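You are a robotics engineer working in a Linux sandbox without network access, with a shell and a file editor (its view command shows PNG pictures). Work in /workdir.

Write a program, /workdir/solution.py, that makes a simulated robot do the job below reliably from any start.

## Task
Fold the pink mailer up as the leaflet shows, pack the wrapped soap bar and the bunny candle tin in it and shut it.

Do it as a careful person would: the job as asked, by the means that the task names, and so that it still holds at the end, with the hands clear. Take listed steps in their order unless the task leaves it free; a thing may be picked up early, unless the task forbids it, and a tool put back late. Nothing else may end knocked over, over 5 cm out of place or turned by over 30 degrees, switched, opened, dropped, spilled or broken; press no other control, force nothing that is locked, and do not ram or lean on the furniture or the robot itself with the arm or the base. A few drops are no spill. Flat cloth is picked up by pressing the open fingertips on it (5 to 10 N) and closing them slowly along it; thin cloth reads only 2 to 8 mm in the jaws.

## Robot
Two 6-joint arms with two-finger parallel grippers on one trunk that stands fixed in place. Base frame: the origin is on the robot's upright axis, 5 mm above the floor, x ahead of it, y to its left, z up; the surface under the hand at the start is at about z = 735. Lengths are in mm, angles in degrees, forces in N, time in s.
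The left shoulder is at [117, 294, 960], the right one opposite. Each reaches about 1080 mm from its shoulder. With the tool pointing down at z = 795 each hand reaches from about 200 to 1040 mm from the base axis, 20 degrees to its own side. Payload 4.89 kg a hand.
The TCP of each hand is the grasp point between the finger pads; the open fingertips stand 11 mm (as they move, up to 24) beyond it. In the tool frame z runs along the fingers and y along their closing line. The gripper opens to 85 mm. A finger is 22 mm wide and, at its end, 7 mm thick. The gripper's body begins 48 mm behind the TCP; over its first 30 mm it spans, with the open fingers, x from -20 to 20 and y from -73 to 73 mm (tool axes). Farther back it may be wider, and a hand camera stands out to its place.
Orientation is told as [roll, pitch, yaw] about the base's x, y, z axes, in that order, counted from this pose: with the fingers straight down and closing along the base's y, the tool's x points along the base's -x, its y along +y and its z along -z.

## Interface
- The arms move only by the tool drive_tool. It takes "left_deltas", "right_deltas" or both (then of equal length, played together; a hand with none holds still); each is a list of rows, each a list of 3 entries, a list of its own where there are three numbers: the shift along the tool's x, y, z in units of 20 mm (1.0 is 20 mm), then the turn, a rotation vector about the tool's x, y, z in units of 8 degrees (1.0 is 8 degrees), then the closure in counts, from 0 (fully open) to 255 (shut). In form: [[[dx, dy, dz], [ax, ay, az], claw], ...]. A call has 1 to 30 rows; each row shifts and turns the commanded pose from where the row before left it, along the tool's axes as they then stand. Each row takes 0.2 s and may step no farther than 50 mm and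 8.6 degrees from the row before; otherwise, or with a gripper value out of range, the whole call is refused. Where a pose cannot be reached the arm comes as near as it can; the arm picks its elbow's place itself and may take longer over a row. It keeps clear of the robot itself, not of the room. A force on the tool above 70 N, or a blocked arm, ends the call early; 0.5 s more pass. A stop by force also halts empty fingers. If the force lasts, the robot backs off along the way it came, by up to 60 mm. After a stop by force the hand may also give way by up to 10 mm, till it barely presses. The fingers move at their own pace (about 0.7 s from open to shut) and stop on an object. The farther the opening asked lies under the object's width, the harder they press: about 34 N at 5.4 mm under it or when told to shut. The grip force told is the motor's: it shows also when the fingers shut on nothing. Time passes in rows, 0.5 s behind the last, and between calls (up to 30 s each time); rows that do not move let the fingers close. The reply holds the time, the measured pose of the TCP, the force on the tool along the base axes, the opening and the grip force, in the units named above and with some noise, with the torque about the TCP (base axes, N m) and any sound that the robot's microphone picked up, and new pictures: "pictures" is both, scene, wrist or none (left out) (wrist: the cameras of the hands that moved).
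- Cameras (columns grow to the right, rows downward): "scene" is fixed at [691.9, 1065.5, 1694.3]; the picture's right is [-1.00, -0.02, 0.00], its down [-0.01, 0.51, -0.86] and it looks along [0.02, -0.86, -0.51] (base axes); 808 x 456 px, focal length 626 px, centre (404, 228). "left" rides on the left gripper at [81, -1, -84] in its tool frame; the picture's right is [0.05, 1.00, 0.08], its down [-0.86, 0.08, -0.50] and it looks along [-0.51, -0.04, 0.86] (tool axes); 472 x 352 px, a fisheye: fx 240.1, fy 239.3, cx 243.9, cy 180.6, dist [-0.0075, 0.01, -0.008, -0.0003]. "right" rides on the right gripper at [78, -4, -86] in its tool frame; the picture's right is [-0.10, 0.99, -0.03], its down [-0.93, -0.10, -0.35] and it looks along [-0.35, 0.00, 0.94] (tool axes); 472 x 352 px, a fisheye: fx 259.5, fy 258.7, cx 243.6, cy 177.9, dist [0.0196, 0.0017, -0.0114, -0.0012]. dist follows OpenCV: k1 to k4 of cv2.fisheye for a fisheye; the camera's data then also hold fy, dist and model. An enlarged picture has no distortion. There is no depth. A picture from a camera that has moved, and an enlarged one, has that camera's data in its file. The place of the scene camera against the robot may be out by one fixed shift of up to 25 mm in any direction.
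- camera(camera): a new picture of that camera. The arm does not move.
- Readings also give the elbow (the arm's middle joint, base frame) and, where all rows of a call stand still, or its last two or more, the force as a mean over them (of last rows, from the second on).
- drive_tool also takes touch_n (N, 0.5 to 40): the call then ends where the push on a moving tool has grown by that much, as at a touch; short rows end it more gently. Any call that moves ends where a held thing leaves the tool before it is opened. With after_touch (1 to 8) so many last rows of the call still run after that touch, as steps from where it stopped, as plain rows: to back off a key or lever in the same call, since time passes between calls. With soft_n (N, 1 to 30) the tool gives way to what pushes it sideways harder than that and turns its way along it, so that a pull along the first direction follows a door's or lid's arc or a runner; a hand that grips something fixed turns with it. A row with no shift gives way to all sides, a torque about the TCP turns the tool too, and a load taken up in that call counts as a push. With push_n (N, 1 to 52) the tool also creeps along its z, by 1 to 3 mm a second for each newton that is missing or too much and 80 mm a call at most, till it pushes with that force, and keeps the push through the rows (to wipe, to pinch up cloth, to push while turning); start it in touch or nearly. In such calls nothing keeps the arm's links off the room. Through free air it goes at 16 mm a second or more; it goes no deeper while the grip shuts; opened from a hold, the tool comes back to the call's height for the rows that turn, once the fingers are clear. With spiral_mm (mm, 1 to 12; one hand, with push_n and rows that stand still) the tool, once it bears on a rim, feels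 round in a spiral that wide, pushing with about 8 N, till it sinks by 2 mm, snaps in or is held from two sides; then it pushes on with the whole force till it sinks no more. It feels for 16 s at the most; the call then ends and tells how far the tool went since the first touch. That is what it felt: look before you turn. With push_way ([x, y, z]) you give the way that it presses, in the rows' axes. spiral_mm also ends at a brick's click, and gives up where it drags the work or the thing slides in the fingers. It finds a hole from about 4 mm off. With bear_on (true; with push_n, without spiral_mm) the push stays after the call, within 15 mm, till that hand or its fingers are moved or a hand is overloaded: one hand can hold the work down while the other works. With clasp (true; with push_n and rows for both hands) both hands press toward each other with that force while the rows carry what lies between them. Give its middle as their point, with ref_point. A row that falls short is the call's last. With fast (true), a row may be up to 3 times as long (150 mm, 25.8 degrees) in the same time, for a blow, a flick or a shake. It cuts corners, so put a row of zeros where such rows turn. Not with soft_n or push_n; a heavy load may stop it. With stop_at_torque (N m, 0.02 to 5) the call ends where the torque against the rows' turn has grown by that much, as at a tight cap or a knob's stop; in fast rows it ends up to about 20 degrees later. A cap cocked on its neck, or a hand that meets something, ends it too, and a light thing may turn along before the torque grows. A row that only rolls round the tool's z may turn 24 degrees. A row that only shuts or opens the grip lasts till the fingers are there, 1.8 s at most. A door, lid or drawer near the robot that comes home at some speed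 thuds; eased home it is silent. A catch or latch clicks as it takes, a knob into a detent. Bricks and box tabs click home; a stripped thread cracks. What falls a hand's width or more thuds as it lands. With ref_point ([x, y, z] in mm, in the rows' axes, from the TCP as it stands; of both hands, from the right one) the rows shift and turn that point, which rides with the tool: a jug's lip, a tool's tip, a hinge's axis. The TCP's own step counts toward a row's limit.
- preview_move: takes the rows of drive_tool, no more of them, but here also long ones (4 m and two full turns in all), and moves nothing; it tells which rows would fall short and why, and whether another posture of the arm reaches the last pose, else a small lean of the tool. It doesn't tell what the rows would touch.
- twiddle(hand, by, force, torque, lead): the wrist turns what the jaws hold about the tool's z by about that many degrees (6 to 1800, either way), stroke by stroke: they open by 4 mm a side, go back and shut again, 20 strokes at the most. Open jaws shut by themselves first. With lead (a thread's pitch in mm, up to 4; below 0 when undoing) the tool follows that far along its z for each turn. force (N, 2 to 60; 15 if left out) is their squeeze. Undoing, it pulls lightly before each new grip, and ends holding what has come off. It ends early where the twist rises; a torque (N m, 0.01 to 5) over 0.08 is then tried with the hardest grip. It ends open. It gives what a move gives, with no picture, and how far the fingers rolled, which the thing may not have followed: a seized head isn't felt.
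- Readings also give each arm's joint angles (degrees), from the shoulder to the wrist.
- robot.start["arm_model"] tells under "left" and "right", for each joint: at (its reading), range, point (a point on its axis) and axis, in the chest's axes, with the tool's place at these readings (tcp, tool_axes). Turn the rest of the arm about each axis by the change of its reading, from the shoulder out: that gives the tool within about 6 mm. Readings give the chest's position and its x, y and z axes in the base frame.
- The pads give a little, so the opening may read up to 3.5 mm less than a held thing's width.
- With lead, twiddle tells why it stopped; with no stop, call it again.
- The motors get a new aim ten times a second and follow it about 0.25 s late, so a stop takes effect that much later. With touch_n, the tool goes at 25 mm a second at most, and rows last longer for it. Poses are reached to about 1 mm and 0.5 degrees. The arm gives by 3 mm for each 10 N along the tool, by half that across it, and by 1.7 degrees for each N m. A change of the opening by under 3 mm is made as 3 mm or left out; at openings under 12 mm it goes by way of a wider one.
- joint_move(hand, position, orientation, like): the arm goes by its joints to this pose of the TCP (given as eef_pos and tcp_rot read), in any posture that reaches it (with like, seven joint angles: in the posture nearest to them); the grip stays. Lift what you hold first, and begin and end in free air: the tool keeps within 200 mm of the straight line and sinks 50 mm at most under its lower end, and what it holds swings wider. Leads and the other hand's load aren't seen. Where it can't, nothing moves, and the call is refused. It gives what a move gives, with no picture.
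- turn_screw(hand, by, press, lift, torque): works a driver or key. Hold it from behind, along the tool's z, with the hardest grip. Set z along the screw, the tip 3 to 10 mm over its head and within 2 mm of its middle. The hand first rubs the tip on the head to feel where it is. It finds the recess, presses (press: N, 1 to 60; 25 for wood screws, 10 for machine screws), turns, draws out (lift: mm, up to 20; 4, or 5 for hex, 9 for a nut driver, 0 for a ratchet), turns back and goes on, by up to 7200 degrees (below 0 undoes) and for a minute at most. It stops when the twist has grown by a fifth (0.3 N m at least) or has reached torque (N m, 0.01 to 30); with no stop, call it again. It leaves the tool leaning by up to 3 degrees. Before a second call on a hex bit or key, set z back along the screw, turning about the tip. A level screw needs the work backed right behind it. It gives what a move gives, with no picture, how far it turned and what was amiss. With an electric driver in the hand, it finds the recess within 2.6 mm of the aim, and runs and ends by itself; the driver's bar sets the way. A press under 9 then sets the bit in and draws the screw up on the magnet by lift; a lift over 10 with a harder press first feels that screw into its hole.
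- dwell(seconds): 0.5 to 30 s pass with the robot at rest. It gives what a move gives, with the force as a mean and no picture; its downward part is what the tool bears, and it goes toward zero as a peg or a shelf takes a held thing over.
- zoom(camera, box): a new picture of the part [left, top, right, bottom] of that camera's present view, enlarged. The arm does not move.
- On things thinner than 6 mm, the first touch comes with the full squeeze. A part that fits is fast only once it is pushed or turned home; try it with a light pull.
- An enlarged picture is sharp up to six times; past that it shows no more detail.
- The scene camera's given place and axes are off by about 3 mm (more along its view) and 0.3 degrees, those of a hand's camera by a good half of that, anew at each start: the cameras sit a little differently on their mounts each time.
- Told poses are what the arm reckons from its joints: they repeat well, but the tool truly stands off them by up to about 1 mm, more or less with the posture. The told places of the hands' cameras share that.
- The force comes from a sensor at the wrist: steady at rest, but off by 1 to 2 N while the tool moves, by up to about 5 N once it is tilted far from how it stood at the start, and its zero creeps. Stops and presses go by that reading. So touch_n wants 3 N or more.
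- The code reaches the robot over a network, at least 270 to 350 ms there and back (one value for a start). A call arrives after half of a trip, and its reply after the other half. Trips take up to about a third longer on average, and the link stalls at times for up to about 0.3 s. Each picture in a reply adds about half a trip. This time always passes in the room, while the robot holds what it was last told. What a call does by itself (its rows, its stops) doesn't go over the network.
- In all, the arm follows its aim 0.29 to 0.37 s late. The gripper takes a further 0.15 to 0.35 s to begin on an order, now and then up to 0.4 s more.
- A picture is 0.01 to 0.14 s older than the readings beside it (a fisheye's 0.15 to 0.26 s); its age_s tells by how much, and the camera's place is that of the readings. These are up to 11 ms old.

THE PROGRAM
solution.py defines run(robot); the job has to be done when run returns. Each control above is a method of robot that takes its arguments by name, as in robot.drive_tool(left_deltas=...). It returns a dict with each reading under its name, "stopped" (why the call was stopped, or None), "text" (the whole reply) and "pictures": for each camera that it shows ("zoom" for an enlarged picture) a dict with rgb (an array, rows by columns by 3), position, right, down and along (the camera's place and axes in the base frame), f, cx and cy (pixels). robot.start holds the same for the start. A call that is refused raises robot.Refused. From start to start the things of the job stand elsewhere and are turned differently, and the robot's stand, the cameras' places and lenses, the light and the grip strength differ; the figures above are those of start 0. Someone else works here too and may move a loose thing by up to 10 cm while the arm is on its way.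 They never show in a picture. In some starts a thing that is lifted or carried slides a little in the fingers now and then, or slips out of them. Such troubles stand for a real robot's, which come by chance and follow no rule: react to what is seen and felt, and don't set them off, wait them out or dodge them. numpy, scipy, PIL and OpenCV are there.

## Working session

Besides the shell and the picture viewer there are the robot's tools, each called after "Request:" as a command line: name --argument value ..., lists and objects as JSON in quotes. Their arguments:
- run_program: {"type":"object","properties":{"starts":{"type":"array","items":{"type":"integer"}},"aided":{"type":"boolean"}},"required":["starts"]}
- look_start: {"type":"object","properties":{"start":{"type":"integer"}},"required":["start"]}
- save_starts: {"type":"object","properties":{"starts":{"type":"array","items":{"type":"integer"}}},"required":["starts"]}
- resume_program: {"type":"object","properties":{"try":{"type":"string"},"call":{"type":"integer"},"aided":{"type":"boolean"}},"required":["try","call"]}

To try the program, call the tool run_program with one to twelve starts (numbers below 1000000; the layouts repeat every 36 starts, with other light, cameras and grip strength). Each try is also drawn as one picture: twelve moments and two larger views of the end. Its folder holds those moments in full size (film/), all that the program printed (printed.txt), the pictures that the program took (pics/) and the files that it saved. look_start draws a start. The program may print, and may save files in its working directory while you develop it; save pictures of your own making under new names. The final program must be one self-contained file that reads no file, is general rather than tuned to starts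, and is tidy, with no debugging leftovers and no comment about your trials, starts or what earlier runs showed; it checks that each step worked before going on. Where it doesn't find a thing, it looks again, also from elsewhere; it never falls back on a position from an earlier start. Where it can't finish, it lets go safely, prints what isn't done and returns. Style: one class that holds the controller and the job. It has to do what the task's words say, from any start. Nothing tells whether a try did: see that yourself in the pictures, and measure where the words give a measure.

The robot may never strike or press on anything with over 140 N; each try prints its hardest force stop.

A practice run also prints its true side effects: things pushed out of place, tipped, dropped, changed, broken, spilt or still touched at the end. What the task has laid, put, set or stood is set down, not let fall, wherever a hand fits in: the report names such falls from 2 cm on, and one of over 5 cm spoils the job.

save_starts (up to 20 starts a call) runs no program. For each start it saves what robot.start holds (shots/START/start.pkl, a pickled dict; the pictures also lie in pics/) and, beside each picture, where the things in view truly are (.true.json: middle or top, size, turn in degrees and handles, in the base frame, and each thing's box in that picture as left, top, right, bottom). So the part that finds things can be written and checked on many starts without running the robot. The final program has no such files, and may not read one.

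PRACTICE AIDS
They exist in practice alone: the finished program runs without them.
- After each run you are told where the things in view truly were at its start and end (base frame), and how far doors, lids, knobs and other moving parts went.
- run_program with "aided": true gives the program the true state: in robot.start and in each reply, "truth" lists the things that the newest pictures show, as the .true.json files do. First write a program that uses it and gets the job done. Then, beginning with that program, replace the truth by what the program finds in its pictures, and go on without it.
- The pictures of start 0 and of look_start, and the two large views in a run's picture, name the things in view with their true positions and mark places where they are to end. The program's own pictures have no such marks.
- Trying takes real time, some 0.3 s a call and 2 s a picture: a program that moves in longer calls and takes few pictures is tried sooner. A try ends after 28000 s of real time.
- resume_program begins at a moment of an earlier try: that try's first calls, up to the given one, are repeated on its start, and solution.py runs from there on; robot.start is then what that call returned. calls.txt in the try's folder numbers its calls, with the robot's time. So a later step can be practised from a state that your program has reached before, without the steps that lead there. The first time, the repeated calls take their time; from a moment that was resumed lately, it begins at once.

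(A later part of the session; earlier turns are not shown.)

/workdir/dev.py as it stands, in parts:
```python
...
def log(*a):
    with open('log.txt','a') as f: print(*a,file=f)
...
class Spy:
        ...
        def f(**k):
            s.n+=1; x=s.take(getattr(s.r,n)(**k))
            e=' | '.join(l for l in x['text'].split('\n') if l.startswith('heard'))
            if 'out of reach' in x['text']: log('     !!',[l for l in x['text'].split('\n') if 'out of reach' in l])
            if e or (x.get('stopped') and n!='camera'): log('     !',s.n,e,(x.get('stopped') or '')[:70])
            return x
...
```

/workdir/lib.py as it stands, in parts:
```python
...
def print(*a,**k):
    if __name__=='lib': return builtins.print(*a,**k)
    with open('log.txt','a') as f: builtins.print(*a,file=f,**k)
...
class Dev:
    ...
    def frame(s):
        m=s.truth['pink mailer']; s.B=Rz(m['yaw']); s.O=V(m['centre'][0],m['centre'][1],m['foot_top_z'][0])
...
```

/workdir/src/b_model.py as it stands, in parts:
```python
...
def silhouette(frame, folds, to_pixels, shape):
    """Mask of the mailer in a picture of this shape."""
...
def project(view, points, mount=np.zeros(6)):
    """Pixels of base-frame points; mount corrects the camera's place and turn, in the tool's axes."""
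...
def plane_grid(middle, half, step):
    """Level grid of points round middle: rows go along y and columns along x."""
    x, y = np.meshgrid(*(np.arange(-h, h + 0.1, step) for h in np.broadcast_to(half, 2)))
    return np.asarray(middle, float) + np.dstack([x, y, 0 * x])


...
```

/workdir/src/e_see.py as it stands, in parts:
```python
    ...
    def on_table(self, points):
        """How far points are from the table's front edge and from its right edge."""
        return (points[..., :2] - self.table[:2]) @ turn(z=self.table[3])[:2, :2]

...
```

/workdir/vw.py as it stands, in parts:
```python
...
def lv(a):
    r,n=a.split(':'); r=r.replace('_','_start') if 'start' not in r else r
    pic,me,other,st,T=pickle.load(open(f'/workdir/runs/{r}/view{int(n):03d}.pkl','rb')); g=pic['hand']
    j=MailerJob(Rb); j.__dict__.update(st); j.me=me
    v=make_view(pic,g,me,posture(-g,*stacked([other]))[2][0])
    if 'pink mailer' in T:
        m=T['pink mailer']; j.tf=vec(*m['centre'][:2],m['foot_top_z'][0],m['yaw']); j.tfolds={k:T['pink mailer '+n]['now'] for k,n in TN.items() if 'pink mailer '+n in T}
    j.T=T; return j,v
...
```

Request:
run_program --starts '[5,12,13,14,15,16,17,19]' --aided true

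```text
start 5: the program ran to its end; ended at 807 s after 292 calls; force stops 0; side effects: none; picture: runs/045_start5/film.png
truly, at the start (base frame, mm): pink mailer middle [613.0, -254.0, 746.0], turned -18.0 degrees; wrapped soap bar middle [658.0, 157.0, 756.0], turned 62.0 degrees; pink mailer inside top [614.0, -250.0, 748.0], turned -18.0 degrees; bunny candle tin middle [596.0, -501.0, 753.0], turned -140.0 degrees; pink mailer tuck flap middle [688.0, -24.0, 746.0], turned to -0.0 degrees (shut 90.0, open 0.0); pink mailer left lid wing middle [564.0, -65.0, 746.0], turned to 0.0 degrees (shut 90.0, open 0.0); striped carousel roof middle [634.0, 297.0, 768.0], turned -76.0 degrees; pink mailer lid middle [664.0, -98.0, 746.0], turned to -0.0 degrees (shut 90.0, open 0.0); pink mailer left front ear middle [480.0, -297.0, 746.0], turned to -0.0 degrees (shut 90.0, open 0.0); pink mailer left back ear middle [531.0, -142.0, 746.0], turned to 0.0 degrees (shut 90.0, open 0.0); pink mailer front wall middle [587.0, -333.0, 746.0], turned to 0.0 degrees (shut 90.0, open 0.0); pink mailer left wall top middle [461.0, -204.0, 746.0], turned to -0.0 degrees (shut 90.0, open 0.0); pink mailer left outer wall middle [494.0, -215.0, 746.0], turned to -0.0 degrees (shut 90.0, open 0.0); pink mailer left inner wall middle [429.0, -194.0, 746.0], turned to -0.0 degrees (shut 90.0, open 0.0); pink mailer right lid wing middle [764.0, -131.0, 746.0], turned to 0.0 degrees (shut 90.0, open 0.0); pink mailer back wall middle [639.0, -175.0, 746.0], turned to -0.0 degrees (shut 90.0, open 0.0)
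truly, at the end (base frame, mm): pink mailer left wall top middle [534.0, -41.0, 809.0], turned to 93.1 degrees (shut 90.0, open 0.0); pink mailer right wall top middle [537.0, -221.0, 809.0], turned to 92.0 degrees (shut 90.0, open 0.0); pink mailer left lid wing middle [535.0, -51.0, 784.0], turned to 94.4 degrees (shut 90.0, open 0.0); pink mailer right lid wing middle [538.0, -211.0, 784.0], turned to 95.5 degrees (shut 90.0, open 0.0); pink mailer left outer wall middle [533.0, -38.0, 778.0], turned to 89.6 degrees (shut 90.0, open 0.0); pink mailer right outer wall middle [537.0, -225.0, 778.0], turned to 89.6 degrees (shut 90.0, open 0.0); pink mailer right inner wall middle [537.0, -218.0, 779.0], turned to 87.4 degrees (shut 90.0, open 0.0); pink mailer left inner wall middle [534.0, -45.0, 778.0], turned to 86.3 degrees (shut 90.0, open 0.0); pink mailer lid middle [535.0, -131.0, 807.0], turned to 91.4 degrees (shut 90.0, open 0.0); pink mailer front wall middle [483.0, -132.0, 778.0], turned to 89.2 degrees (shut 90.0, open 0.0); pink mailer back wall middle [586.0, -130.0, 778.0], turned to 91.2 degrees (shut 90.0, open 0.0); striped carousel roof middle [634.0, 297.0, 768.0], turned -76.0 degrees
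truly, parts that move: pink mailer tuck flap turns from 90 (shut) to 0 (open) degrees: -0 at the start, -0 to 115.2 on the way, 88.2 at the end; pink mailer left lid wing turns from 90 (shut) to 0 (open) degrees: 0 at the start, -0.3 to 165.2 on the way, 94.4 at the end; pink mailer lid turns from 90 (shut) to 0 (open) degrees: -0 at the start, -2.6 to 91.5 on the way, 91.4 at the end; pink mailer left front ear turns from 90 (shut) to 0 (open) degrees: -0 at the start, -28.1 to 159.9 on the way, 89.4 at the end; pink mailer left back ear turns from 90 (shut) to 0 (open) degrees: 0 at the start, -25.5 to 156.6 on the way, 89.5 at the end; pink mailer front wall turns from 90 (shut) to 0 (open) degrees: 0 at the start, 0 to 149.3 on the way, 89.2 at the end; pink mailer left wall top turns from 90 (shut) to 0 (open) degrees: -0 at the start, -0.8 to 94.9 on the way, 93.1 at the end; pink mailer left outer wall turns from 90 (shut) to 0 (open) degrees: -0 at the start, -0.1 to 90.5 on the way, 89.6 at the end
Could not pack the tin: the tin is not in the jaws.
The mailer is packed and shut.

start 12: the program ran to its end; ended at 791 s after 292 calls; force stops 0; side effects: none; picture: runs/045_start12/film.png
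truly, at the start (base frame, mm): pink mailer middle [721.0, -72.0, 750.0], turned -155.0 degrees; wrapped soap bar middle [572.0, 195.0, 758.0], turned 110.0 degrees; pink mailer inside top [722.0, -75.0, 751.0], turned -155.0 degrees; bunny candle tin middle [955.0, -301.0, 757.0], turned 164.0 degrees; pink mailer front wall middle [686.0, 4.0, 750.0], turned to 0.0 degrees (shut 90.0, open 0.0); pink mailer right front ear middle [584.0, -44.0, 750.0], turned to -0.0 degrees (shut 90.0, open 0.0); pink mailer right inner wall middle [544.0, -152.0, 750.0], turned to -0.0 degrees (shut 90.0, open 0.0); pink mailer left front ear middle [789.0, 49.0, 750.0], turned to -0.0 degrees (shut 90.0, open 0.0); pink mailer right lid wing middle [693.0, -265.0, 750.0], turned to 0.0 degrees (shut 90.0, open 0.0); pink mailer right back ear middle [652.0, -192.0, 750.0], turned to 0.0 degrees (shut 90.0, open 0.0); pink mailer right wall top middle [575.0, -138.0, 750.0], turned to -0.0 degrees (shut 90.0, open 0.0); pink mailer right outer wall middle [607.0, -123.0, 750.0], turned to -0.0 degrees (shut 90.0, open 0.0); pink mailer left outer wall middle [834.0, -20.0, 750.0], turned to -0.0 degrees (shut 90.0, open 0.0); striped carousel roof middle [678.0, 416.0, 771.0], turned -64.0 degrees; pink mailer left wall top middle [866.0, -5.0, 750.0], turned to -0.0 degrees (shut 90.0, open 0.0); pink mailer lid middle [789.0, -221.0, 750.0], turned to -0.0 degrees (shut 90.0, open 0.0)
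truly, at the end (base frame, mm): pink mailer left wall top middle [489.0, 88.0, 813.0], turned to 92.8 degrees (shut 90.0, open 0.0); pink mailer right wall top middle [506.0, -92.0, 813.0], turned to 92.1 degrees (shut 90.0, open 0.0); pink mailer left lid wing middle [491.0, 79.0, 788.0], turned to 93.3 degrees (shut 90.0, open 0.0); pink mailer right lid wing middle [507.0, -83.0, 788.0], turned to 92.2 degrees (shut 90.0, open 0.0); pink mailer left outer wall middle [488.0, 91.0, 782.0], turned to 89.6 degrees (shut 90.0, open 0.0); pink mailer left inner wall middle [489.0, 84.0, 782.0], turned to 86.5 degrees (shut 90.0, open 0.0); pink mailer right outer wall middle [506.0, -95.0, 782.0], turned to 89.6 degrees (shut 90.0, open 0.0); pink mailer right inner wall middle [506.0, -88.0, 782.0], turned to 87.3 degrees (shut 90.0, open 0.0); pink mailer lid middle [498.0, -2.0, 811.0], turned to 91.4 degrees (shut 90.0, open 0.0); pink mailer front wall middle [446.0, -7.0, 781.0], turned to 89.2 degrees (shut 90.0, open 0.0); pink mailer back wall middle [548.0, 3.0, 782.0], turned to 91.2 degrees (shut 90.0, open 0.0); striped carousel roof middle [678.0, 416.0, 771.0], turned -64.0 degrees; flowered carousel column middle [566.0, 502.0, 801.0], turned -112.0 degrees
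truly, parts that move: pink mailer front wall turns from 90 (shut) to 0 (open) degrees: 0 at the start, 0 to 157.3 on the way, 89.2 at the end; pink mailer right front ear turns from 90 (shut) to 0 (open) degrees: -0 at the start, -60.9 to 163.7 on the way, 89.4 at the end; pink mailer right inner wall turns from 90 (shut) to 0 (open) degrees: -0 at the start, -0 to 132.4 on the way, 87.3 at the end; pink mailer left front ear turns from 90 (shut) to 0 (open) degrees: -0 at the start, -60.9 to 160.1 on the way, 89.4 at the end; pink mailer right lid wing turns from 90 (shut) to 0 (open) degrees: 0 at the start, 0 to 162.2 on the way, 92.2 at the end; pink mailer right back ear turns from 90 (shut) to 0 (open) degrees: 0 at the start, -44.4 to 157.6 on the way, 89.4 at the end; pink mailer right wall top turns from 90 (shut) to 0 (open) degrees: -0 at the start, -0.7 to 94.5 on the way, 92.1 at the end; pink mailer right outer wall turns from 90 (shut) to 0 (open) degrees: -0 at the start, -0 to 90.5 on the way, 89.6 at the end
The mailer is packed and shut.

start 13: the program ran to its end; ended at 166 s after 70 calls; force stops 0; side effects: none; picture: runs/045_start13/film.png
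truly, at the start (base frame, mm): pink mailer middle [628.0, -134.0, 744.0], turned 165.0 degrees; wrapped soap bar middle [855.0, -447.0, 753.0], turned 109.0 degrees; pink mailer inside top [627.0, -138.0, 746.0], turned 165.0 degrees; bunny candle tin middle [868.0, 148.0, 752.0], turned -85.0 degrees; pink mailer tuck flap middle [566.0, -368.0, 744.0], turned to -0.0 degrees (shut 90.0, open 0.0); pink mailer left lid wing middle [687.0, -320.0, 744.0], turned to 0.0 degrees (shut 90.0, open 0.0); pink mailer lid middle [586.0, -293.0, 744.0], turned to -0.0 degrees (shut 90.0, open 0.0); pink mailer front wall middle [649.0, -54.0, 744.0], turned to 0.0 degrees (shut 90.0, open 0.0); pink mailer right front ear middle [540.0, -26.0, 744.0], turned to -0.0 degrees (shut 90.0, open 0.0); pink mailer left back ear middle [716.0, -241.0, 744.0], turned to 0.0 degrees (shut 90.0, open 0.0); pink mailer back wall middle [607.0, -214.0, 744.0], turned to -0.0 degrees (shut 90.0, open 0.0); pink mailer left front ear middle [758.0, -84.0, 744.0], turned to -0.0 degrees (shut 90.0, open 0.0); pink mailer right lid wing middle [484.0, -265.0, 744.0], turned to 0.0 degrees (shut 90.0, open 0.0); pink mailer right outer wall middle [507.0, -101.0, 744.0], turned to -0.0 degrees (shut 90.0, open 0.0); pink mailer right wall top middle [474.0, -92.0, 744.0], turned to -0.0 degrees (shut 90.0, open 0.0); pink mailer right back ear middle [498.0, -183.0, 744.0], turned to 0.0 degrees (shut 90.0, open 0.0)
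truly, at the end (base frame, mm): pink mailer middle [564.0, -64.0, 744.0], turned -89.0 degrees; wrapped soap bar middle [855.0, -447.0, 753.0], turned 109.0 degrees; pink mailer inside top [568.0, -64.0, 746.0], turned -89.0 degrees; bunny candle tin middle [868.0, 148.0, 752.0], turned -85.0 degrees; pink mailer right front ear middle [504.0, -175.0, 774.0], turned to -28.2 degrees (shut 90.0, open 0.0); pink mailer left front ear middle [499.0, 45.0, 774.0], turned to -28.2 degrees (shut 90.0, open 0.0); pink mailer right outer wall middle [567.0, -189.0, 744.0], turned to 0.3 degrees (shut 90.0, open 0.0); pink mailer right wall top middle [567.0, -223.0, 745.0], turned to -0.0 degrees (shut 90.0, open 0.0); pink mailer left outer wall middle [561.0, 61.0, 744.0], turned to 0.3 degrees (shut 90.0, open 0.0); pink mailer left wall top middle [561.0, 96.0, 745.0], turned to -0.0 degrees (shut 90.0, open 0.0); pink mailer right inner wall middle [568.0, -257.0, 745.0], turned to -0.0 degrees (shut 90.0, open 0.0); pink mailer front wall middle [512.0, -65.0, 776.0], turned to 90.0 degrees (shut 90.0, open 0.0); pink mailer left inner wall middle [560.0, 130.0, 745.0], turned to -0.0 degrees (shut 90.0, open 0.0); pink mailer right back ear middle [648.0, -174.0, 744.0], turned to 0.2 degrees (shut 90.0, open 0.0); pink mailer left back ear middle [643.0, 51.0, 744.0], turned to 0.2 degrees (shut 90.0, open 0.0); pink mailer back wall middle [647.0, -62.0, 744.0], turned to -0.0 degrees (shut 90.0, open 0.0)
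truly, parts that move: pink mailer tuck flap turns from 90 (shut) to 0 (open) degrees: -0 at the start, -0 to -0 on the way, -0 at the end; pink mailer left lid wing turns from 90 (shut) to 0 (open) degrees: 0 at the start, 0 to 0.2 on the way, 0.2 at the end; pink mailer lid turns from 90 (shut) to 0 (open) degrees: -0 at the start, -0 to 0.1 on the way, 0.1 at the end; pink mailer front wall turns from 90 (shut) to 0 (open) degrees: 0 at the start, 0 to 155.1 on the way, 90 at the end; pink mailer right front ear turns from 90 (shut) to 0 (open) degrees: -0 at the start, -53.7 to -0 on the way, -28.2 at the end; pink mailer left back ear turns from 90 (shut) to 0 (open) degrees: 0 at the start, 0 to 0.2 on the way, 0.2 at the end; pink mailer back wall turns from 90 (shut) to 0 (open) degrees: -0 at the start, -0.1 to 1.1 on the way, -0 at the end; pink mailer left front ear turns from 90 (shut) to 0 (open) degrees: -0 at the start, -53.7 to -0 on the way, -28.2 at the end
Could not move the mailer to a free spot: the mailer is not where it was.
Could not move the mailer to a free spot: the mailer is not where it was.

start 14: the program ran to its end; ended at 511 s after 183 calls; force stops 0; side effects: none; picture: runs/045_start14/film.png
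truly, at the start (base frame, mm): pink mailer middle [798.0, 41.0, 739.0], turned 157.0 degrees; wrapped soap bar middle [725.0, -272.0, 748.0], turned -95.0 degrees; pink mailer inside top [796.0, 37.0, 740.0], turned 157.0 degrees; bunny candle tin middle [786.0, 203.0, 747.0], turned 128.0 degrees; striped carousel roof middle [630.0, 500.0, 760.0], turned -59.0 degrees; pink mailer tuck flap middle [704.0, -183.0, 739.0], turned to -0.0 degrees (shut 90.0, open 0.0); pink mailer right inner wall middle [619.0, 116.0, 739.0], turned to -0.0 degrees (shut 90.0, open 0.0); pink mailer right lid wing middle [637.0, -70.0, 739.0], turned to 0.0 degrees (shut 90.0, open 0.0); pink mailer right wall top middle [651.0, 103.0, 739.0], turned to -0.0 degrees (shut 90.0, open 0.0); pink mailer right front ear middle [726.0, 159.0, 739.0], turned to -0.0 degrees (shut 90.0, open 0.0); pink mailer right outer wall middle [683.0, 89.0, 739.0], turned to -0.0 degrees (shut 90.0, open 0.0); pink mailer lid middle [734.0, -111.0, 739.0], turned to -0.0 degrees (shut 90.0, open 0.0); pink mailer right back ear middle [663.0, 9.0, 739.0], turned to 0.0 degrees (shut 90.0, open 0.0); flowered carousel column middle [549.0, 670.0, 790.0], turned -31.0 degrees
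truly, at the end (base frame, mm): pink mailer middle [564.0, 58.0, 739.0], turned -76.0 degrees; wrapped soap bar middle [644.0, -290.0, 748.0], turned -108.0 degrees; pink mailer inside top [568.0, 59.0, 740.0], turned -76.0 degrees; bunny candle tin middle [762.0, 290.0, 747.0], turned 140.0 degrees; pink mailer tuck flap middle [628.0, 74.0, 924.0], turned to 36.0 degrees (shut 90.0, open 0.0); pink mailer right lid wing middle [658.0, -26.0, 850.0], turned to 0.1 degrees (shut 90.0, open 0.0); pink mailer left lid wing middle [606.0, 177.0, 850.0], turned to 0.1 degrees (shut 90.0, open 0.0); pink mailer lid middle [632.0, 75.0, 850.0], turned to -0.0 degrees (shut 90.0, open 0.0); pink mailer right front ear middle [554.0, -36.0, 771.0], turned to 92.4 degrees (shut 90.0, open 0.0); pink mailer right back ear middle [619.0, -19.0, 772.0], turned to 93.4 degrees (shut 90.0, open 0.0); pink mailer left front ear middle [474.0, 149.0, 768.0], turned to -24.3 degrees (shut 90.0, open 0.0); pink mailer left back ear middle [600.0, 181.0, 767.0], turned to -23.6 degrees (shut 90.0, open 0.0); pink mailer right outer wall middle [595.0, -63.0, 739.0], turned to 0.0 degrees (shut 90.0, open 0.0); pink mailer left outer wall middle [533.0, 179.0, 739.0], turned to 0.0 degrees (shut 90.0, open 0.0); pink mailer right wall top middle [603.0, -97.0, 739.0], turned to 1.1 degrees (shut 90.0, open 0.0); pink mailer left wall top middle [524.0, 213.0, 739.0], turned to -0.7 degrees (shut 90.0, open 0.0)
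truly, parts that move: pink mailer tuck flap turns from 90 (shut) to 0 (open) degrees: -0 at the start, -0 to 75.5 on the way, 36 at the end; pink mailer right inner wall turns from 90 (shut) to 0 (open) degrees: -0 at the start, -0 to 1.2 on the way, 1.1 at the end; pink mailer right lid wing turns from 90 (shut) to 0 (open) degrees: 0 at the start, 0 to 0.1 on the way, 0.1 at the end; pink mailer right wall top turns from 90 (shut) to 0 (open) degrees: -0 at the start, -0.8 to 1.1 on the way, 1.1 at the end; pink mailer right front ear turns from 90 (shut) to 0 (open) degrees: -0 at the start, -47.1 to 166.5 on the way, 92.4 at the end; pink mailer right outer wall turns from 90 (shut) to 0 (open) degrees: -0 at the start, -0.2 to 0.4 on the way, 0 at the end; pink mailer lid turns from 90 (shut) to 0 (open) degrees: -0 at the start, -10 to 11.7 on the way, -0 at the end; pink mailer right back ear turns from 90 (shut) to 0 (open) degrees: 0 at the start, -45.6 to 159.1 on the way, 93.4 at the end
Could not move the mailer to a free spot: the mailer is not where it was.
Could not fold the right ears in: the fold ('back ear', 1) stands at -30 degrees.
Could not fold the right ears in: the fold ('back ear', 1) stands at -30 degrees.

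start 15: the program ran to its end; ended at 774 s after 288 calls; force stops 0; side effects: none; picture: runs/045_start15/film.png
truly, at the start (base frame, mm): pink mailer middle [595.0, 21.0, 736.0], turned 49.0 degrees; wrapped soap bar middle [799.0, -287.0, 745.0], turned 10.0 degrees; pink mailer inside top [592.0, 23.0, 737.0], turned 49.0 degrees; bunny candle tin middle [625.0, 276.0, 743.0], turned 62.0 degrees; pink mailer right lid wing middle [540.0, 208.0, 736.0], turned to 0.0 degrees (shut 90.0, open 0.0); pink mailer right back ear middle [607.0, 159.0, 736.0], turned to 0.0 degrees (shut 90.0, open 0.0); striped carousel roof middle [557.0, 463.0, 760.0], turned -72.0 degrees; pink mailer right inner wall middle [722.0, 167.0, 736.0], turned to -0.0 degrees (shut 90.0, open 0.0); pink mailer right wall top middle [700.0, 141.0, 736.0], turned to -0.0 degrees (shut 90.0, open 0.0); pink mailer left inner wall middle [467.0, -125.0, 736.0], turned to -0.0 degrees (shut 90.0, open 0.0); pink mailer right outer wall middle [677.0, 115.0, 736.0], turned to -0.0 degrees (shut 90.0, open 0.0); pink mailer left wall top middle [489.0, -100.0, 736.0], turned to -0.0 degrees (shut 90.0, open 0.0); pink mailer left front ear middle [582.0, -118.0, 736.0], turned to -0.0 degrees (shut 90.0, open 0.0); pink mailer lid middle [471.0, 129.0, 736.0], turned to -0.0 degrees (shut 90.0, open 0.0); pink mailer left outer wall middle [512.0, -74.0, 736.0], turned to -0.0 degrees (shut 90.0, open 0.0); pink mailer tuck flap middle [412.0, 180.0, 736.0], turned to -0.0 degrees (shut 90.0, open 0.0)
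truly, at the end (base frame, mm): pink mailer right wall top middle [478.0, -41.0, 799.0], turned to 91.8 degrees (shut 90.0, open 0.0); pink mailer left wall top middle [482.0, 139.0, 798.0], turned to 92.6 degrees (shut 90.0, open 0.0); pink mailer right lid wing middle [479.0, -31.0, 773.0], turned to 94.8 degrees (shut 90.0, open 0.0); pink mailer left lid wing middle [483.0, 130.0, 773.0], turned to 93.5 degrees (shut 90.0, open 0.0); pink mailer right outer wall middle [478.0, -44.0, 767.0], turned to 89.6 degrees (shut 90.0, open 0.0); pink mailer left outer wall middle [482.0, 143.0, 767.0], turned to 89.6 degrees (shut 90.0, open 0.0); pink mailer right inner wall middle [478.0, -37.0, 768.0], turned to 87.6 degrees (shut 90.0, open 0.0); pink mailer left inner wall middle [482.0, 136.0, 768.0], turned to 86.8 degrees (shut 90.0, open 0.0); pink mailer lid middle [480.0, 49.0, 796.0], turned to 91.4 degrees (shut 90.0, open 0.0); pink mailer front wall middle [428.0, 50.0, 767.0], turned to 89.2 degrees (shut 90.0, open 0.0); pink mailer back wall middle [531.0, 48.0, 767.0], turned to 91.2 degrees (shut 90.0, open 0.0); striped carousel roof middle [557.0, 463.0, 760.0], turned -72.0 degrees; flowered carousel column middle [495.0, 563.0, 786.0], turned -93.0 degrees
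truly, parts that move: pink mailer right lid wing turns from 90 (shut) to 0 (open) degrees: 0 at the start, 0 to 165.1 on the way, 94.8 at the end; pink mailer right back ear turns from 90 (shut) to 0 (open) degrees: 0 at the start, -41.2 to 155.7 on the way, 89.5 at the end; pink mailer right inner wall turns from 90 (shut) to 0 (open) degrees: -0 at the start, -0 to 130.6 on the way, 87.6 at the end; pink mailer right wall top turns from 90 (shut) to 0 (open) degrees: -0 at the start, -0.7 to 94.8 on the way, 91.8 at the end; pink mailer left inner wall turns from 90 (shut) to 0 (open) degrees: -0 at the start, -0 to 130.3 on the way, 86.8 at the end; pink mailer right outer wall turns from 90 (shut) to 0 (open) degrees: -0 at the start, -0 to 90.5 on the way, 89.6 at the end; pink mailer left wall top turns from 90 (shut) to 0 (open) degrees: -0 at the start, -0.8 to 94.9 on the way, 92.6 at the end; pink mailer left front ear turns from 90 (shut) to 0 (open) degrees: -0 at the start, -45 to 160.9 on the way, 89.4 at the end
The mailer is packed and shut.

start 16: the program ran to its end; ended at 175 s after 70 calls; force stops 0; side effects: none; picture: runs/045_start16/film.png
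truly, at the start (base frame, mm): pink mailer middle [671.0, 16.0, 744.0], turned 60.0 degrees; wrapped soap bar middle [844.0, -187.0, 752.0], turned -156.0 degrees; pink mailer inside top [667.0, 18.0, 746.0], turned 60.0 degrees; bunny candle tin middle [920.0, -96.0, 751.0], turned 105.0 degrees; pink mailer right lid wing middle [580.0, 189.0, 744.0], turned to 0.0 degrees (shut 90.0, open 0.0); pink mailer right back ear middle [656.0, 154.0, 744.0], turned to 0.0 degrees (shut 90.0, open 0.0); pink mailer lid middle [528.0, 98.0, 744.0], turned to -0.0 degrees (shut 90.0, open 0.0); pink mailer back wall middle [599.0, 57.0, 744.0], turned to -0.0 degrees (shut 90.0, open 0.0); pink mailer right outer wall middle [733.0, 124.0, 744.0], turned to -0.0 degrees (shut 90.0, open 0.0); pink mailer tuck flap middle [461.0, 136.0, 744.0], turned to -0.0 degrees (shut 90.0, open 0.0); pink mailer right wall top middle [750.0, 155.0, 744.0], turned to -0.0 degrees (shut 90.0, open 0.0); pink mailer right inner wall middle [767.0, 184.0, 744.0], turned to -0.0 degrees (shut 90.0, open 0.0); pink mailer left lid wing middle [476.0, 6.0, 744.0], turned to 0.0 degrees (shut 90.0, open 0.0); pink mailer left back ear middle [544.0, -41.0, 744.0], turned to 0.0 degrees (shut 90.0, open 0.0); pink mailer right front ear middle [797.0, 73.0, 744.0], turned to -0.0 degrees (shut 90.0, open 0.0); pink mailer left inner wall middle [574.0, -152.0, 744.0], turned to -0.0 degrees (shut 90.0, open 0.0)
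truly, at the end (base frame, mm): pink mailer middle [555.0, -4.0, 744.0], turned -83.0 degrees; wrapped soap bar middle [844.0, -187.0, 752.0], turned -156.0 degrees; pink mailer inside top [559.0, -3.0, 746.0], turned -83.0 degrees; bunny candle tin middle [920.0, -96.0, 751.0], turned 105.0 degrees; pink mailer left front ear middle [482.0, 99.0, 774.0], turned to -25.9 degrees (shut 90.0, open 0.0); pink mailer right front ear middle [507.0, -120.0, 774.0], turned to -25.9 degrees (shut 90.0, open 0.0); pink mailer left outer wall middle [541.0, 120.0, 744.0], turned to 0.3 degrees (shut 90.0, open 0.0); pink mailer right outer wall middle [570.0, -128.0, 744.0], turned to 0.3 degrees (shut 90.0, open 0.0); pink mailer right wall top middle [574.0, -163.0, 745.0], turned to -0.0 degrees (shut 90.0, open 0.0); pink mailer left wall top middle [537.0, 155.0, 745.0], turned to -0.0 degrees (shut 90.0, open 0.0); pink mailer front wall middle [504.0, -10.0, 776.0], turned to 89.3 degrees (shut 90.0, open 0.0); pink mailer right inner wall middle [577.0, -196.0, 745.0], turned to -0.0 degrees (shut 90.0, open 0.0); pink mailer left inner wall middle [534.0, 189.0, 745.0], turned to -0.0 degrees (shut 90.0, open 0.0); pink mailer left back ear middle [624.0, 117.0, 744.0], turned to 0.3 degrees (shut 90.0, open 0.0); pink mailer right back ear middle [649.0, -106.0, 744.0], turned to 0.3 degrees (shut 90.0, open 0.0); pink mailer back wall middle [638.0, 6.0, 744.0], turned to 0.1 degrees (shut 90.0, open 0.0)
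truly, parts that move: pink mailer right lid wing turns from 90 (shut) to 0 (open) degrees: 0 at the start, 0 to 0.1 on the way, 0.1 at the end; pink mailer right back ear turns from 90 (shut) to 0 (open) degrees: 0 at the start, 0 to 0.3 on the way, 0.3 at the end; pink mailer lid turns from 90 (shut) to 0 (open) degrees: -0 at the start, -0 to -0 on the way, 0 at the end; pink mailer back wall turns from 90 (shut) to 0 (open) degrees: -0 at the start, -0 to 1.8 on the way, 0.1 at the end; pink mailer right outer wall turns from 90 (shut) to 0 (open) degrees: -0 at the start, -0 to 0.3 on the way, 0.3 at the end; pink mailer tuck flap turns from 90 (shut) to 0 (open) degrees: -0 at the start, -0 to -0 on the way, -0 at the end; pink mailer right wall top turns from 90 (shut) to 0 (open) degrees: -0 at the start, -0 to -0 on the way, -0 at the end; pink mailer right inner wall turns from 90 (shut) to 0 (open) degrees: -0 at the start, -0 to -0 on the way, -0 at the end
Could not move the mailer to a free spot: the mailer is not where it was.
Could not move the mailer to a free spot: the mailer is not where it was.

start 17: the program ran to its end; ended at 394 s after 145 calls; force stops 0; side effects: none; picture: runs/045_start17/film.png
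truly, at the start (base frame, mm): pink mailer middle [752.0, -99.0, 748.0], turned 16.0 degrees; wrapped soap bar middle [865.0, -448.0, 756.0], turned 116.0 degrees; pink mailer inside top [751.0, -95.0, 749.0], turned 16.0 degrees; bunny candle tin middle [1039.0, 91.0, 756.0], turned -164.0 degrees; pink mailer left lid wing middle [605.0, 29.0, 748.0], turned to 0.0 degrees (shut 90.0, open 0.0); pink mailer tuck flap middle [684.0, 133.0, 748.0], turned to -0.0 degrees (shut 90.0, open 0.0); pink mailer lid middle [706.0, 59.0, 748.0], turned to -0.0 degrees (shut 90.0, open 0.0); pink mailer left back ear middle [621.0, -52.0, 748.0], turned to 0.0 degrees (shut 90.0, open 0.0); pink mailer back wall middle [729.0, -19.0, 748.0], turned to -0.0 degrees (shut 90.0, open 0.0); pink mailer left outer wall middle [632.0, -134.0, 748.0], turned to -0.0 degrees (shut 90.0, open 0.0); pink mailer left wall top middle [598.0, -144.0, 748.0], turned to -0.0 degrees (shut 90.0, open 0.0); pink mailer left inner wall middle [566.0, -154.0, 748.0], turned to -0.0 degrees (shut 90.0, open 0.0); pink mailer right lid wing middle [807.0, 88.0, 748.0], turned to 0.0 degrees (shut 90.0, open 0.0); pink mailer left front ear middle [667.0, -209.0, 748.0], turned to -0.0 degrees (shut 90.0, open 0.0); pink mailer right back ear middle [837.0, 10.0, 748.0], turned to 0.0 degrees (shut 90.0, open 0.0); pink mailer front wall middle [775.0, -179.0, 748.0], turned to 0.0 degrees (shut 90.0, open 0.0)
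truly, at the end (base frame, mm): pink mailer middle [576.0, -42.0, 748.0], turned -89.0 degrees; wrapped soap bar middle [865.0, -448.0, 756.0], turned 116.0 degrees; pink mailer inside top [580.0, -42.0, 749.0], turned -89.0 degrees; bunny candle tin middle [1039.0, 91.0, 756.0], turned -164.0 degrees; pink mailer tuck flap middle [642.0, -42.0, 933.0], turned to 35.5 degrees (shut 90.0, open 0.0); pink mailer right lid wing middle [647.0, -147.0, 859.0], turned to 0.1 degrees (shut 90.0, open 0.0); pink mailer left lid wing middle [645.0, 64.0, 859.0], turned to 0.1 degrees (shut 90.0, open 0.0); pink mailer lid middle [646.0, -42.0, 859.0], turned to -0.0 degrees (shut 90.0, open 0.0); pink mailer right front ear middle [545.0, -131.0, 780.0], turned to 93.5 degrees (shut 90.0, open 0.0); pink mailer right back ear middle [610.0, -130.0, 781.0], turned to 93.1 degrees (shut 90.0, open 0.0); pink mailer left front ear middle [510.0, 67.0, 777.0], turned to -26.9 degrees (shut 90.0, open 0.0); pink mailer left back ear middle [639.0, 69.0, 776.0], turned to -21.6 degrees (shut 90.0, open 0.0); pink mailer right outer wall middle [577.0, -167.0, 748.0], turned to 0.1 degrees (shut 90.0, open 0.0); pink mailer right wall top middle [577.0, -202.0, 748.0], turned to 0.9 degrees (shut 90.0, open 0.0); pink mailer left outer wall middle [574.0, 83.0, 748.0], turned to 0.0 degrees (shut 90.0, open 0.0); pink mailer left wall top middle [574.0, 118.0, 748.0], turned to -0.6 degrees (shut 90.0, open 0.0)
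truly, parts that move: pink mailer left lid wing turns from 90 (shut) to 0 (open) degrees: 0 at the start, 0 to 0.2 on the way, 0.1 at the end; pink mailer tuck flap turns from 90 (shut) to 0 (open) degrees: -0 at the start, -0 to 74.9 on the way, 35.5 at the end; pink mailer lid turns from 90 (shut) to 0 (open) degrees: -0 at the start, -8.4 to 10.2 on the way, -0 at the end; pink mailer left back ear turns from 90 (shut) to 0 (open) degrees: 0 at the start, -42.9 to 0.2 on the way, -21.6 at the end; pink mailer back wall turns from 90 (shut) to 0 (open) degrees: -0 at the start, -0 to 151.8 on the way, 80.4 at the end; pink mailer left outer wall turns from 90 (shut) to 0 (open) degrees: -0 at the start, -0.2 to 0.7 on the way, 0 at the end; pink mailer left wall top turns from 90 (shut) to 0 (open) degrees: -0 at the start, -0.8 to -0 on the way, -0.6 at the end; pink mailer left inner wall turns from 90 (shut) to 0 (open) degrees: -0 at the start, -0 to 0.8 on the way, 0.7 at the end
Could not fold the right ears in: the fold ('back ear', 1) stands at -30 degrees.
Could not fold the right ears in: the fold ('back ear', 1) stands at -30 degrees.

start 19: the program ran to its end; ended at 676 s after 251 calls; force stops 0; side effects: none; picture: runs/045_start19/film.png
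truly, at the start (base frame, mm): pink mailer middle [640.0, -447.0, 749.0], turned 58.0 degrees; wrapped soap bar middle [705.0, -681.0, 759.0], turned 6.0 degrees; pink mailer inside top [636.0, -445.0, 750.0], turned 58.0 degrees; bunny candle tin middle [691.0, -198.0, 756.0], turned 23.0 degrees; pink mailer left inner wall middle [537.0, -612.0, 749.0], turned to -0.0 degrees (shut 90.0, open 0.0); pink mailer left wall top middle [555.0, -583.0, 749.0], turned to -0.0 degrees (shut 90.0, open 0.0); pink mailer left back ear middle [511.0, -500.0, 749.0], turned to 0.0 degrees (shut 90.0, open 0.0); pink mailer left outer wall middle [573.0, -553.0, 749.0], turned to -0.0 degrees (shut 90.0, open 0.0); pink mailer left lid wing middle [445.0, -449.0, 749.0], turned to 0.0 degrees (shut 90.0, open 0.0); pink mailer left front ear middle [649.0, -586.0, 749.0], turned to -0.0 degrees (shut 90.0, open 0.0); pink mailer back wall middle [569.0, -403.0, 749.0], turned to -0.0 degrees (shut 90.0, open 0.0); pink mailer lid middle [500.0, -360.0, 749.0], turned to -0.0 degrees (shut 90.0, open 0.0); pink mailer right lid wing middle [556.0, -271.0, 749.0], turned to 0.0 degrees (shut 90.0, open 0.0); striped carousel roof middle [775.0, 147.0, 770.0], turned -79.0 degrees; pink mailer tuck flap middle [434.0, -319.0, 749.0], turned to -0.0 degrees (shut 90.0, open 0.0); pink mailer front wall middle [710.0, -491.0, 749.0], turned to 0.0 degrees (shut 90.0, open 0.0)
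truly, at the end (base frame, mm): pink mailer middle [554.0, -196.0, 749.0], turned -99.0 degrees; wrapped soap bar middle [705.0, -681.0, 759.0], turned 6.0 degrees; pink mailer inside top [558.0, -196.0, 750.0], turned -99.0 degrees; bunny candle tin middle [739.0, -9.0, 756.0], turned 15.0 degrees; pink mailer left lid wing middle [622.0, -100.0, 862.0], turned to 0.5 degrees (shut 90.0, open 0.0); pink mailer tuck flap middle [591.0, -202.0, 935.0], turned to 34.5 degrees (shut 90.0, open 0.0); pink mailer left wall top middle [568.0, -107.0, 812.0], turned to 92.9 degrees (shut 90.0, open 0.0); mailer leaflet middle [996.0, -501.0, 880.0], turned -102.0 degrees; pink mailer left outer wall middle [569.0, -103.0, 781.0], turned to 89.6 degrees (shut 90.0, open 0.0); pink mailer lid middle [606.0, -204.0, 862.0], turned to 0.2 degrees (shut 90.0, open 0.0); pink mailer front wall middle [503.0, -188.0, 780.0], turned to 89.4 degrees (shut 90.0, open 0.0); pink mailer right lid wing middle [590.0, -308.0, 862.0], turned to 0.1 degrees (shut 90.0, open 0.0); pink mailer back wall middle [605.0, -204.0, 781.0], turned to 89.4 degrees (shut 90.0, open 0.0); pink mailer right wall top middle [540.0, -285.0, 812.0], turned to 91.9 degrees (shut 90.0, open 0.0); striped carousel roof middle [775.0, 147.0, 770.0], turned -79.0 degrees; pink mailer right inner wall middle [541.0, -281.0, 781.0], turned to 87.5 degrees (shut 90.0, open 0.0)
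truly, parts that move: pink mailer left inner wall turns from 90 (shut) to 0 (open) degrees: -0 at the start, -0 to 131.4 on the way, 86.5 at the end; pink mailer left wall top turns from 90 (shut) to 0 (open) degrees: -0 at the start, -0.7 to 94 on the way, 92.9 at the end; pink mailer left back ear turns from 90 (shut) to 0 (open) degrees: 0 at the start, -31 to 157 on the way, 89.4 at the end; pink mailer left outer wall turns from 90 (shut) to 0 (open) degrees: -0 at the start, -0.1 to 90.4 on the way, 89.6 at the end; pink mailer left lid wing turns from 90 (shut) to 0 (open) degrees: 0 at the start, 0 to 0.5 on the way, 0.5 at the end; pink mailer left front ear turns from 90 (shut) to 0 (open) degrees: -0 at the start, -28.3 to 159.4 on the way, 89.4 at the end; pink mailer back wall turns from 90 (shut) to 0 (open) degrees: -0 at the start, -0 to 149.4 on the way, 89.4 at the end; pink mailer lid turns from 90 (shut) to 0 (open) degrees: -0 at the start, -0 to 10.3 on the way, 0.2 at the end
Could not pack the soap: a move was stopped (stopped in row 7 (right hand): the arm was blocked; the commanded pose is now the measured one).
Could not pack the soap: a move was stopped (stopped in row 7 (right hand): the arm was blocked; the commanded pose is now the measured one).
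```

```bash
cd /workdir && for s in 13 16; do ./L $s 2 'fit|FAIL|==|scan' | head -12 | cut -c1-130; done; ./L 17 5 'fit|FAIL|==|scan' | head -14 | cut -c1-130; ./L 19 10 | head -14 | cut -c1-150; export OMP_NUM_THREADS=1 OPENBLAS_NUM_THREADS=1; ls runs/045_start1[367]/view* | sed 's/.*view//; s/.pkl//' | tr '\n' ' '
```

```text
## /workdir/runs/045_start13
== 2 move the mailer to a free spot #0 call 23 t57 cpu4 [628.6 -135. 742.5 164.9]
 fit#25 n1 q0.89 | P@[-0.3 -4.6 1.5] y0.3 t0 fw=92 lfe=-28 rfe=-28
 scan ft 89.5633129514248
 scan rfe -27
 scan lfe -30
 fit#34 n2 q0.51 ft:91 | P@[-1.9 -3.6 1.5] y-0.1 t0 fw=90 lfe=-28 rfe=-28
 scan ft 89.69641494116517
 scan rfe -27
 scan lfe -30
 fit#34 n2 q0.46 ft:91 | P@[-1.8 -3.9 1.5] y-0.0 t0 fw=90 lfe=-28 rfe=-28
FAIL 2 RuntimeError('the mailer is not where it was')
## /workdir/runs/045_start16
== 2 move the mailer to a free spot #0 call 23 t60 cpu4 [670.9 21.2 742.4 60.1]
 fit#25 n1 q0.94 | P@[-2.4 4.3 1.6] y0.1 t0 fw=92 lfe=-26 rfe=-26
 scan ft 90
 scan rfe -24
 scan lfe -30
 fit#34 n2 q0.48 ft:92 | P@[1.1 -1.5 1.6] y-0.4 t0 fw=90 lfe=-26 rfe=-26
 scan ft 90
 scan rfe -24
 scan lfe -27
 fit#34 n2 q0.48 ft:91 | P@[1. -1.5 1.6] y-0.4 t0 fw=90 lfe=-26 rfe=-26
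FAIL 2 RuntimeError('the mailer is not where it was')
## /workdir/runs/045_start17
== 5 fold the back wall up #0 call 63 t161 cpu9 [576.4 -41.8 746.8 -90. ]
 scan bk 90.99913434431663
 scan ft 89.58163374655656
 scan rbe -24
 scan lbe -21
 fit#82 n2 q0.87 bk:91 ft:90 | P@[0.2 -0. 1.2] y-0.0 t0 lbe=-22 lfe=-27 rbe=-22 rfe=-27 tf=36
== 6 fold the right ears in #0 call 82 t224 cpu11 [574. -42.8 746.8 -90. ]
 scan bk 90.54759963648448
 scan ft 90
 fit#87 n1 q0.66 bk:91 ft:91 | P@[0.9 0.6 1.2] y-0.4 t0 bw=90 fw=89 lbe=-22 lfe=-27 rfe=-27 tf=36
 scan bk 84.03736190287002
 scan ft 85.8199795634671
 scan rbe -30
## /workdir/runs/045_start19
== 10 pack the soap #0 call 206 t567 cpu24 [554.7 -196.2 747.5 -99. ]
 plan soap [704.5 -684.8 746.2 6.3] room-39 g1 [6.3 25.8 2.9] [215. -19. 64.]
 plan soap [704.5 -684.8 746.2 6.3] room-16 g1 [26.3 17.9 8.9] [215. -17. 63.8]
 plan soap [704.5 -684.8 746.2 6.3] room-16 g1 [26.3 17.9 8.9] [215. -17. 63.8]
 plan soap [704.5 -684.8 746.2 6.3] room-16 g1 [26.3 17.9 8.9] [215. -17. 63.8]
 plan soap [704.4 -681.7 747.5 6.2] room-14 g1 [26.2 17.9 8.8] [215. -17. 63.8]
 ! 215 stopped in row 7 (right hand): the arm was blocked; the commanded pose
#215 take:1312 r e[0 0 0] F[0 1 2] o85 ROOM-14
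FAIL 10 RuntimeError('a move was stopped (stopped in row 7 (right hand): the arm was blocked; the commanded pose is now the measured one)')
#216 withdraw:703 r e[0 -1 -1] F[0 1 1] o85 ROOM-4
 scan ld 0
 fit#221 n2 q0.95 ld:0 | P@[-0.1 -0.9 1.5] y0.1 t0 lfe=89 liw=86 low=90 lwt=93 rfe=89 riw=88 row=90 rwt=92 tf=34
== 10 pack the soap #1 call 221 t605 cpu25 [554.8 -196.3 747.5 -99.1]
001 002 004 005 007 008 013 022 025 033 034 035 036 038 039 041 042 044 051 052 053 054 056 057 059 060 062 069 070 001 002 004 005 007 008 013 022 025 033 034 035 036 038 039 041 042 044 051 052 053 054 056 057 059 060 062 069 070 001 002 004 005 007 008 014 023 026 034 035 038 040 042 045 047 049 055 063 081 082 087 100 101 103 104 109 122 123 125 126 131 144 145 
```

```bash
cd /workdir && cat lay.py; export OMP_NUM_THREADS=1 OPENBLAS_NUM_THREADS=1; python3 lay.py 045_13:33 045_16:33 045_17:100
```

```text
exec(open('vw.py').read().split("if __name__")[0])
ims=[]
for a in sys.argv[1:]:
    j,v=lv(a)
    g=lambda x:cv2.cvtColor(np.clip(np.nan_to_num(x)*170+45,0,255).astype(np.uint8),cv2.COLOR_GRAY2BGR)
    ims+=[x[:,90:390] for x in (cv2.resize(draw(j,v),(472,352),interpolation=cv2.INTER_AREA),g(v['pale']),g(v['card']),g(v['cut']*2))]
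sheet(ims,4)
```

View /workdir/v/a.png

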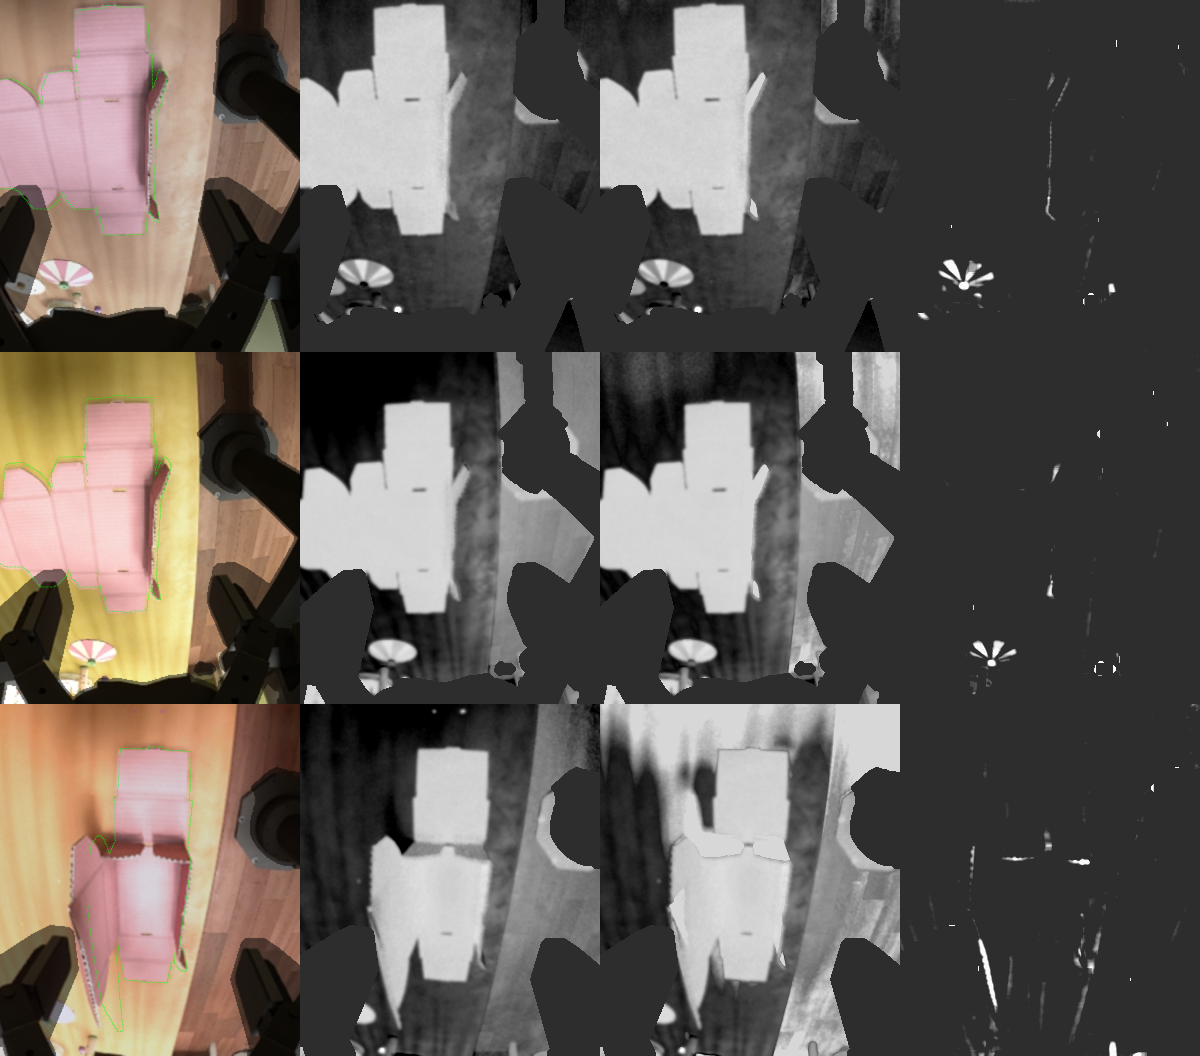

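```bash
cd /workdir && export OMP_NUM_THREADS=1 OPENBLAS_NUM_THREADS=1; cat > t6.py <<'E'
# score variants of the card layer against the true silhouette
exec(open('/workdir/vw.py').read().split("if __name__")[0])
from multiprocessing import Pool
def variants(v):
    c=v['colour']; red=v['red']; yellow=c[...,1]-c[...,2]; pale=v['pale']; o={'now':v['card']}
    w=(np.abs(pale)<.3); u=w&(c[...,0]<np.log(248))
    for tag,m in (('all',w),('uns',u),('neg',(pale<.3)&(c[...,0]<np.log(248)))):
        if m.sum()<300: m=w
        k=np.median(red[m]/yellow[m]); wood=np.median(yellow[w])
        for a,b in ((.05,.15),(.08,.15)):
            o[f'{tag}{a}']=np.maximum(pale,np.minimum((red-k*np.maximum(yellow,wood)-a)/b,1))
        o[f'{tag}L']=np.maximum(pale,np.minimum((red-k*yellow-.08)/.15,1))
        o[f'{tag}O']=np.minimum((red-k*yellow-.05)/.2,1)
    return o
def one(a):
    cv2.setNumThreads(1); j,v=lv(a)
    if 'back' not in j.folds or not hasattr(j,'tf') or j.folds.get('lid',0)>30: return None
    m=silhouette(j.tf,j.tfolds,lambda q:project(v,q,j.mount[v['hand']]),v['pale'].shape)
    tab=np.zeros_like(m); G=plane_grid(j.frame[:3],500,4).reshape(-1,3); G=G[j.on_table(G).min(1)>5]; px=project(v,G).astype(int); px=px[(px>=0).all(1)&(px<(472,352)).all(1)]; tab[px[:,1],px[:,0]]=1; tab=cv2.morphologyEx(tab,cv2.MORPH_CLOSE,np.ones((9,9)))
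    k=lambda n:np.ones((n,n)); ok=np.isfinite(v['pale'])
    I=(cv2.erode(m,k(7))>cv2.erode(m,k(31)))&ok; O=(cv2.dilate(m,k(41))>cv2.dilate(m,k(7)))&ok&(tab>0)
    if I.sum()<500 or O.sum()<500: return None
    return {n:((c[I]<.5).mean(),(c[O]>.5).mean()) for n,c in variants(v).items()}
if __name__=='__main__':
    R={d.split('start')[1]:d for d in sorted(glob.glob('runs/04[2-9]_start*')) if len(glob.glob(d+'/view*'))>25}; first=1
    with Pool(os.cpu_count()) as P:
        for d in R.values():
            r=[x for x in P.map(one,[d[5:]+':'+f[-7:-4] for f in glob.glob(d+'/view*')]) if x]
            if not r: continue
            if first: print(' '*12,*('%7s'%n for n in r[0])); first=0
            print('%-12s'%d[5:],*('%3d/%-3d'%tuple(100*np.percentile([x[n] for x in r],90,axis=0)) for n in r[0]))
E
python3 t6.py 2>&1 | tail -30; python3 - <<'E'
import cv2,numpy as np
a=cv2.imread('/workdir/runs/045_start19/film.png'); print(a.shape); cv2.imwrite('/workdir/v/a.png',a[400:])
E
```

```text
                 now all0.05 all0.08    allL    allO uns0.05 uns0.08    unsL    unsO neg0.05 neg0.08    negL    negO
044_start1     0/22    0/20    0/20    0/20   10/1     1/20    1/20    0/20   10/0     1/20    1/20    0/20   10/0  
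042_start10    0/23    0/16    0/14    0/14    8/0     1/13    1/13    0/13    8/0     0/13    1/13    0/13    8/0  
044_start2     0/7     0/7     0/7     0/7     5/3     0/7     0/7     0/7     5/3     0/7     0/7     0/7     5/3  
044_start7     0/6     0/6     0/6     0/6    10/1     0/6     0/6     0/6    10/1     0/6     0/6     0/6    10/1  
042_start8     1/3     1/3     2/3     1/3     6/0     1/3     2/3     1/3     6/0     1/3     2/3     1/3     6/0  
044_start11    3/11    3/9     4/9     2/10    6/4     3/9     4/9     2/10    6/4     2/9     3/9     2/10    6/4  
044_start3     0/5     0/5     0/5     0/5     4/2     0/5     0/5     0/5     4/2     0/5     0/5     0/5     4/2  
045_start5     3/6    23/6    29/6    28/6    35/1    25/6    29/6    29/6    36/1    23/6    29/6    29/6    34/1  
044_start6     2/8     2/6     2/6     0/7     5/4     2/6     2/6     0/7     5/4     2/6     2/6     0/7     5/4  
044_start9     0/5     0/5     0/5     0/5     6/1     0/5     0/5     0/5     6/1     0/5     0/5     0/5     6/1  
045_start12    0/6     0/6     0/6     0/6     9/1     0/6     0/6     0/6     9/1     0/6     0/6     0/6     9/1  
045_start14    0/31    0/28    0/6     0/7     7/4     3/6     3/6     0/6     6/3     2/6     2/6     0/6     6/3  
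045_start15    1/5     1/5     1/5     1/5     8/2     1/5     1/5     1/5     8/2     1/5     1/5     1/5     8/2  
045_start17    0/27    0/26    0/20    0/22    6/24    0/26    0/19    0/22    6/24    0/26    0/17    0/21    6/23 
045_start19    1/6    12/6    15/6    14/6    14/4    12/6    15/6    14/6    14/4    12/6    15/6    14/6    14/4  
(1000, 1280, 3)
```

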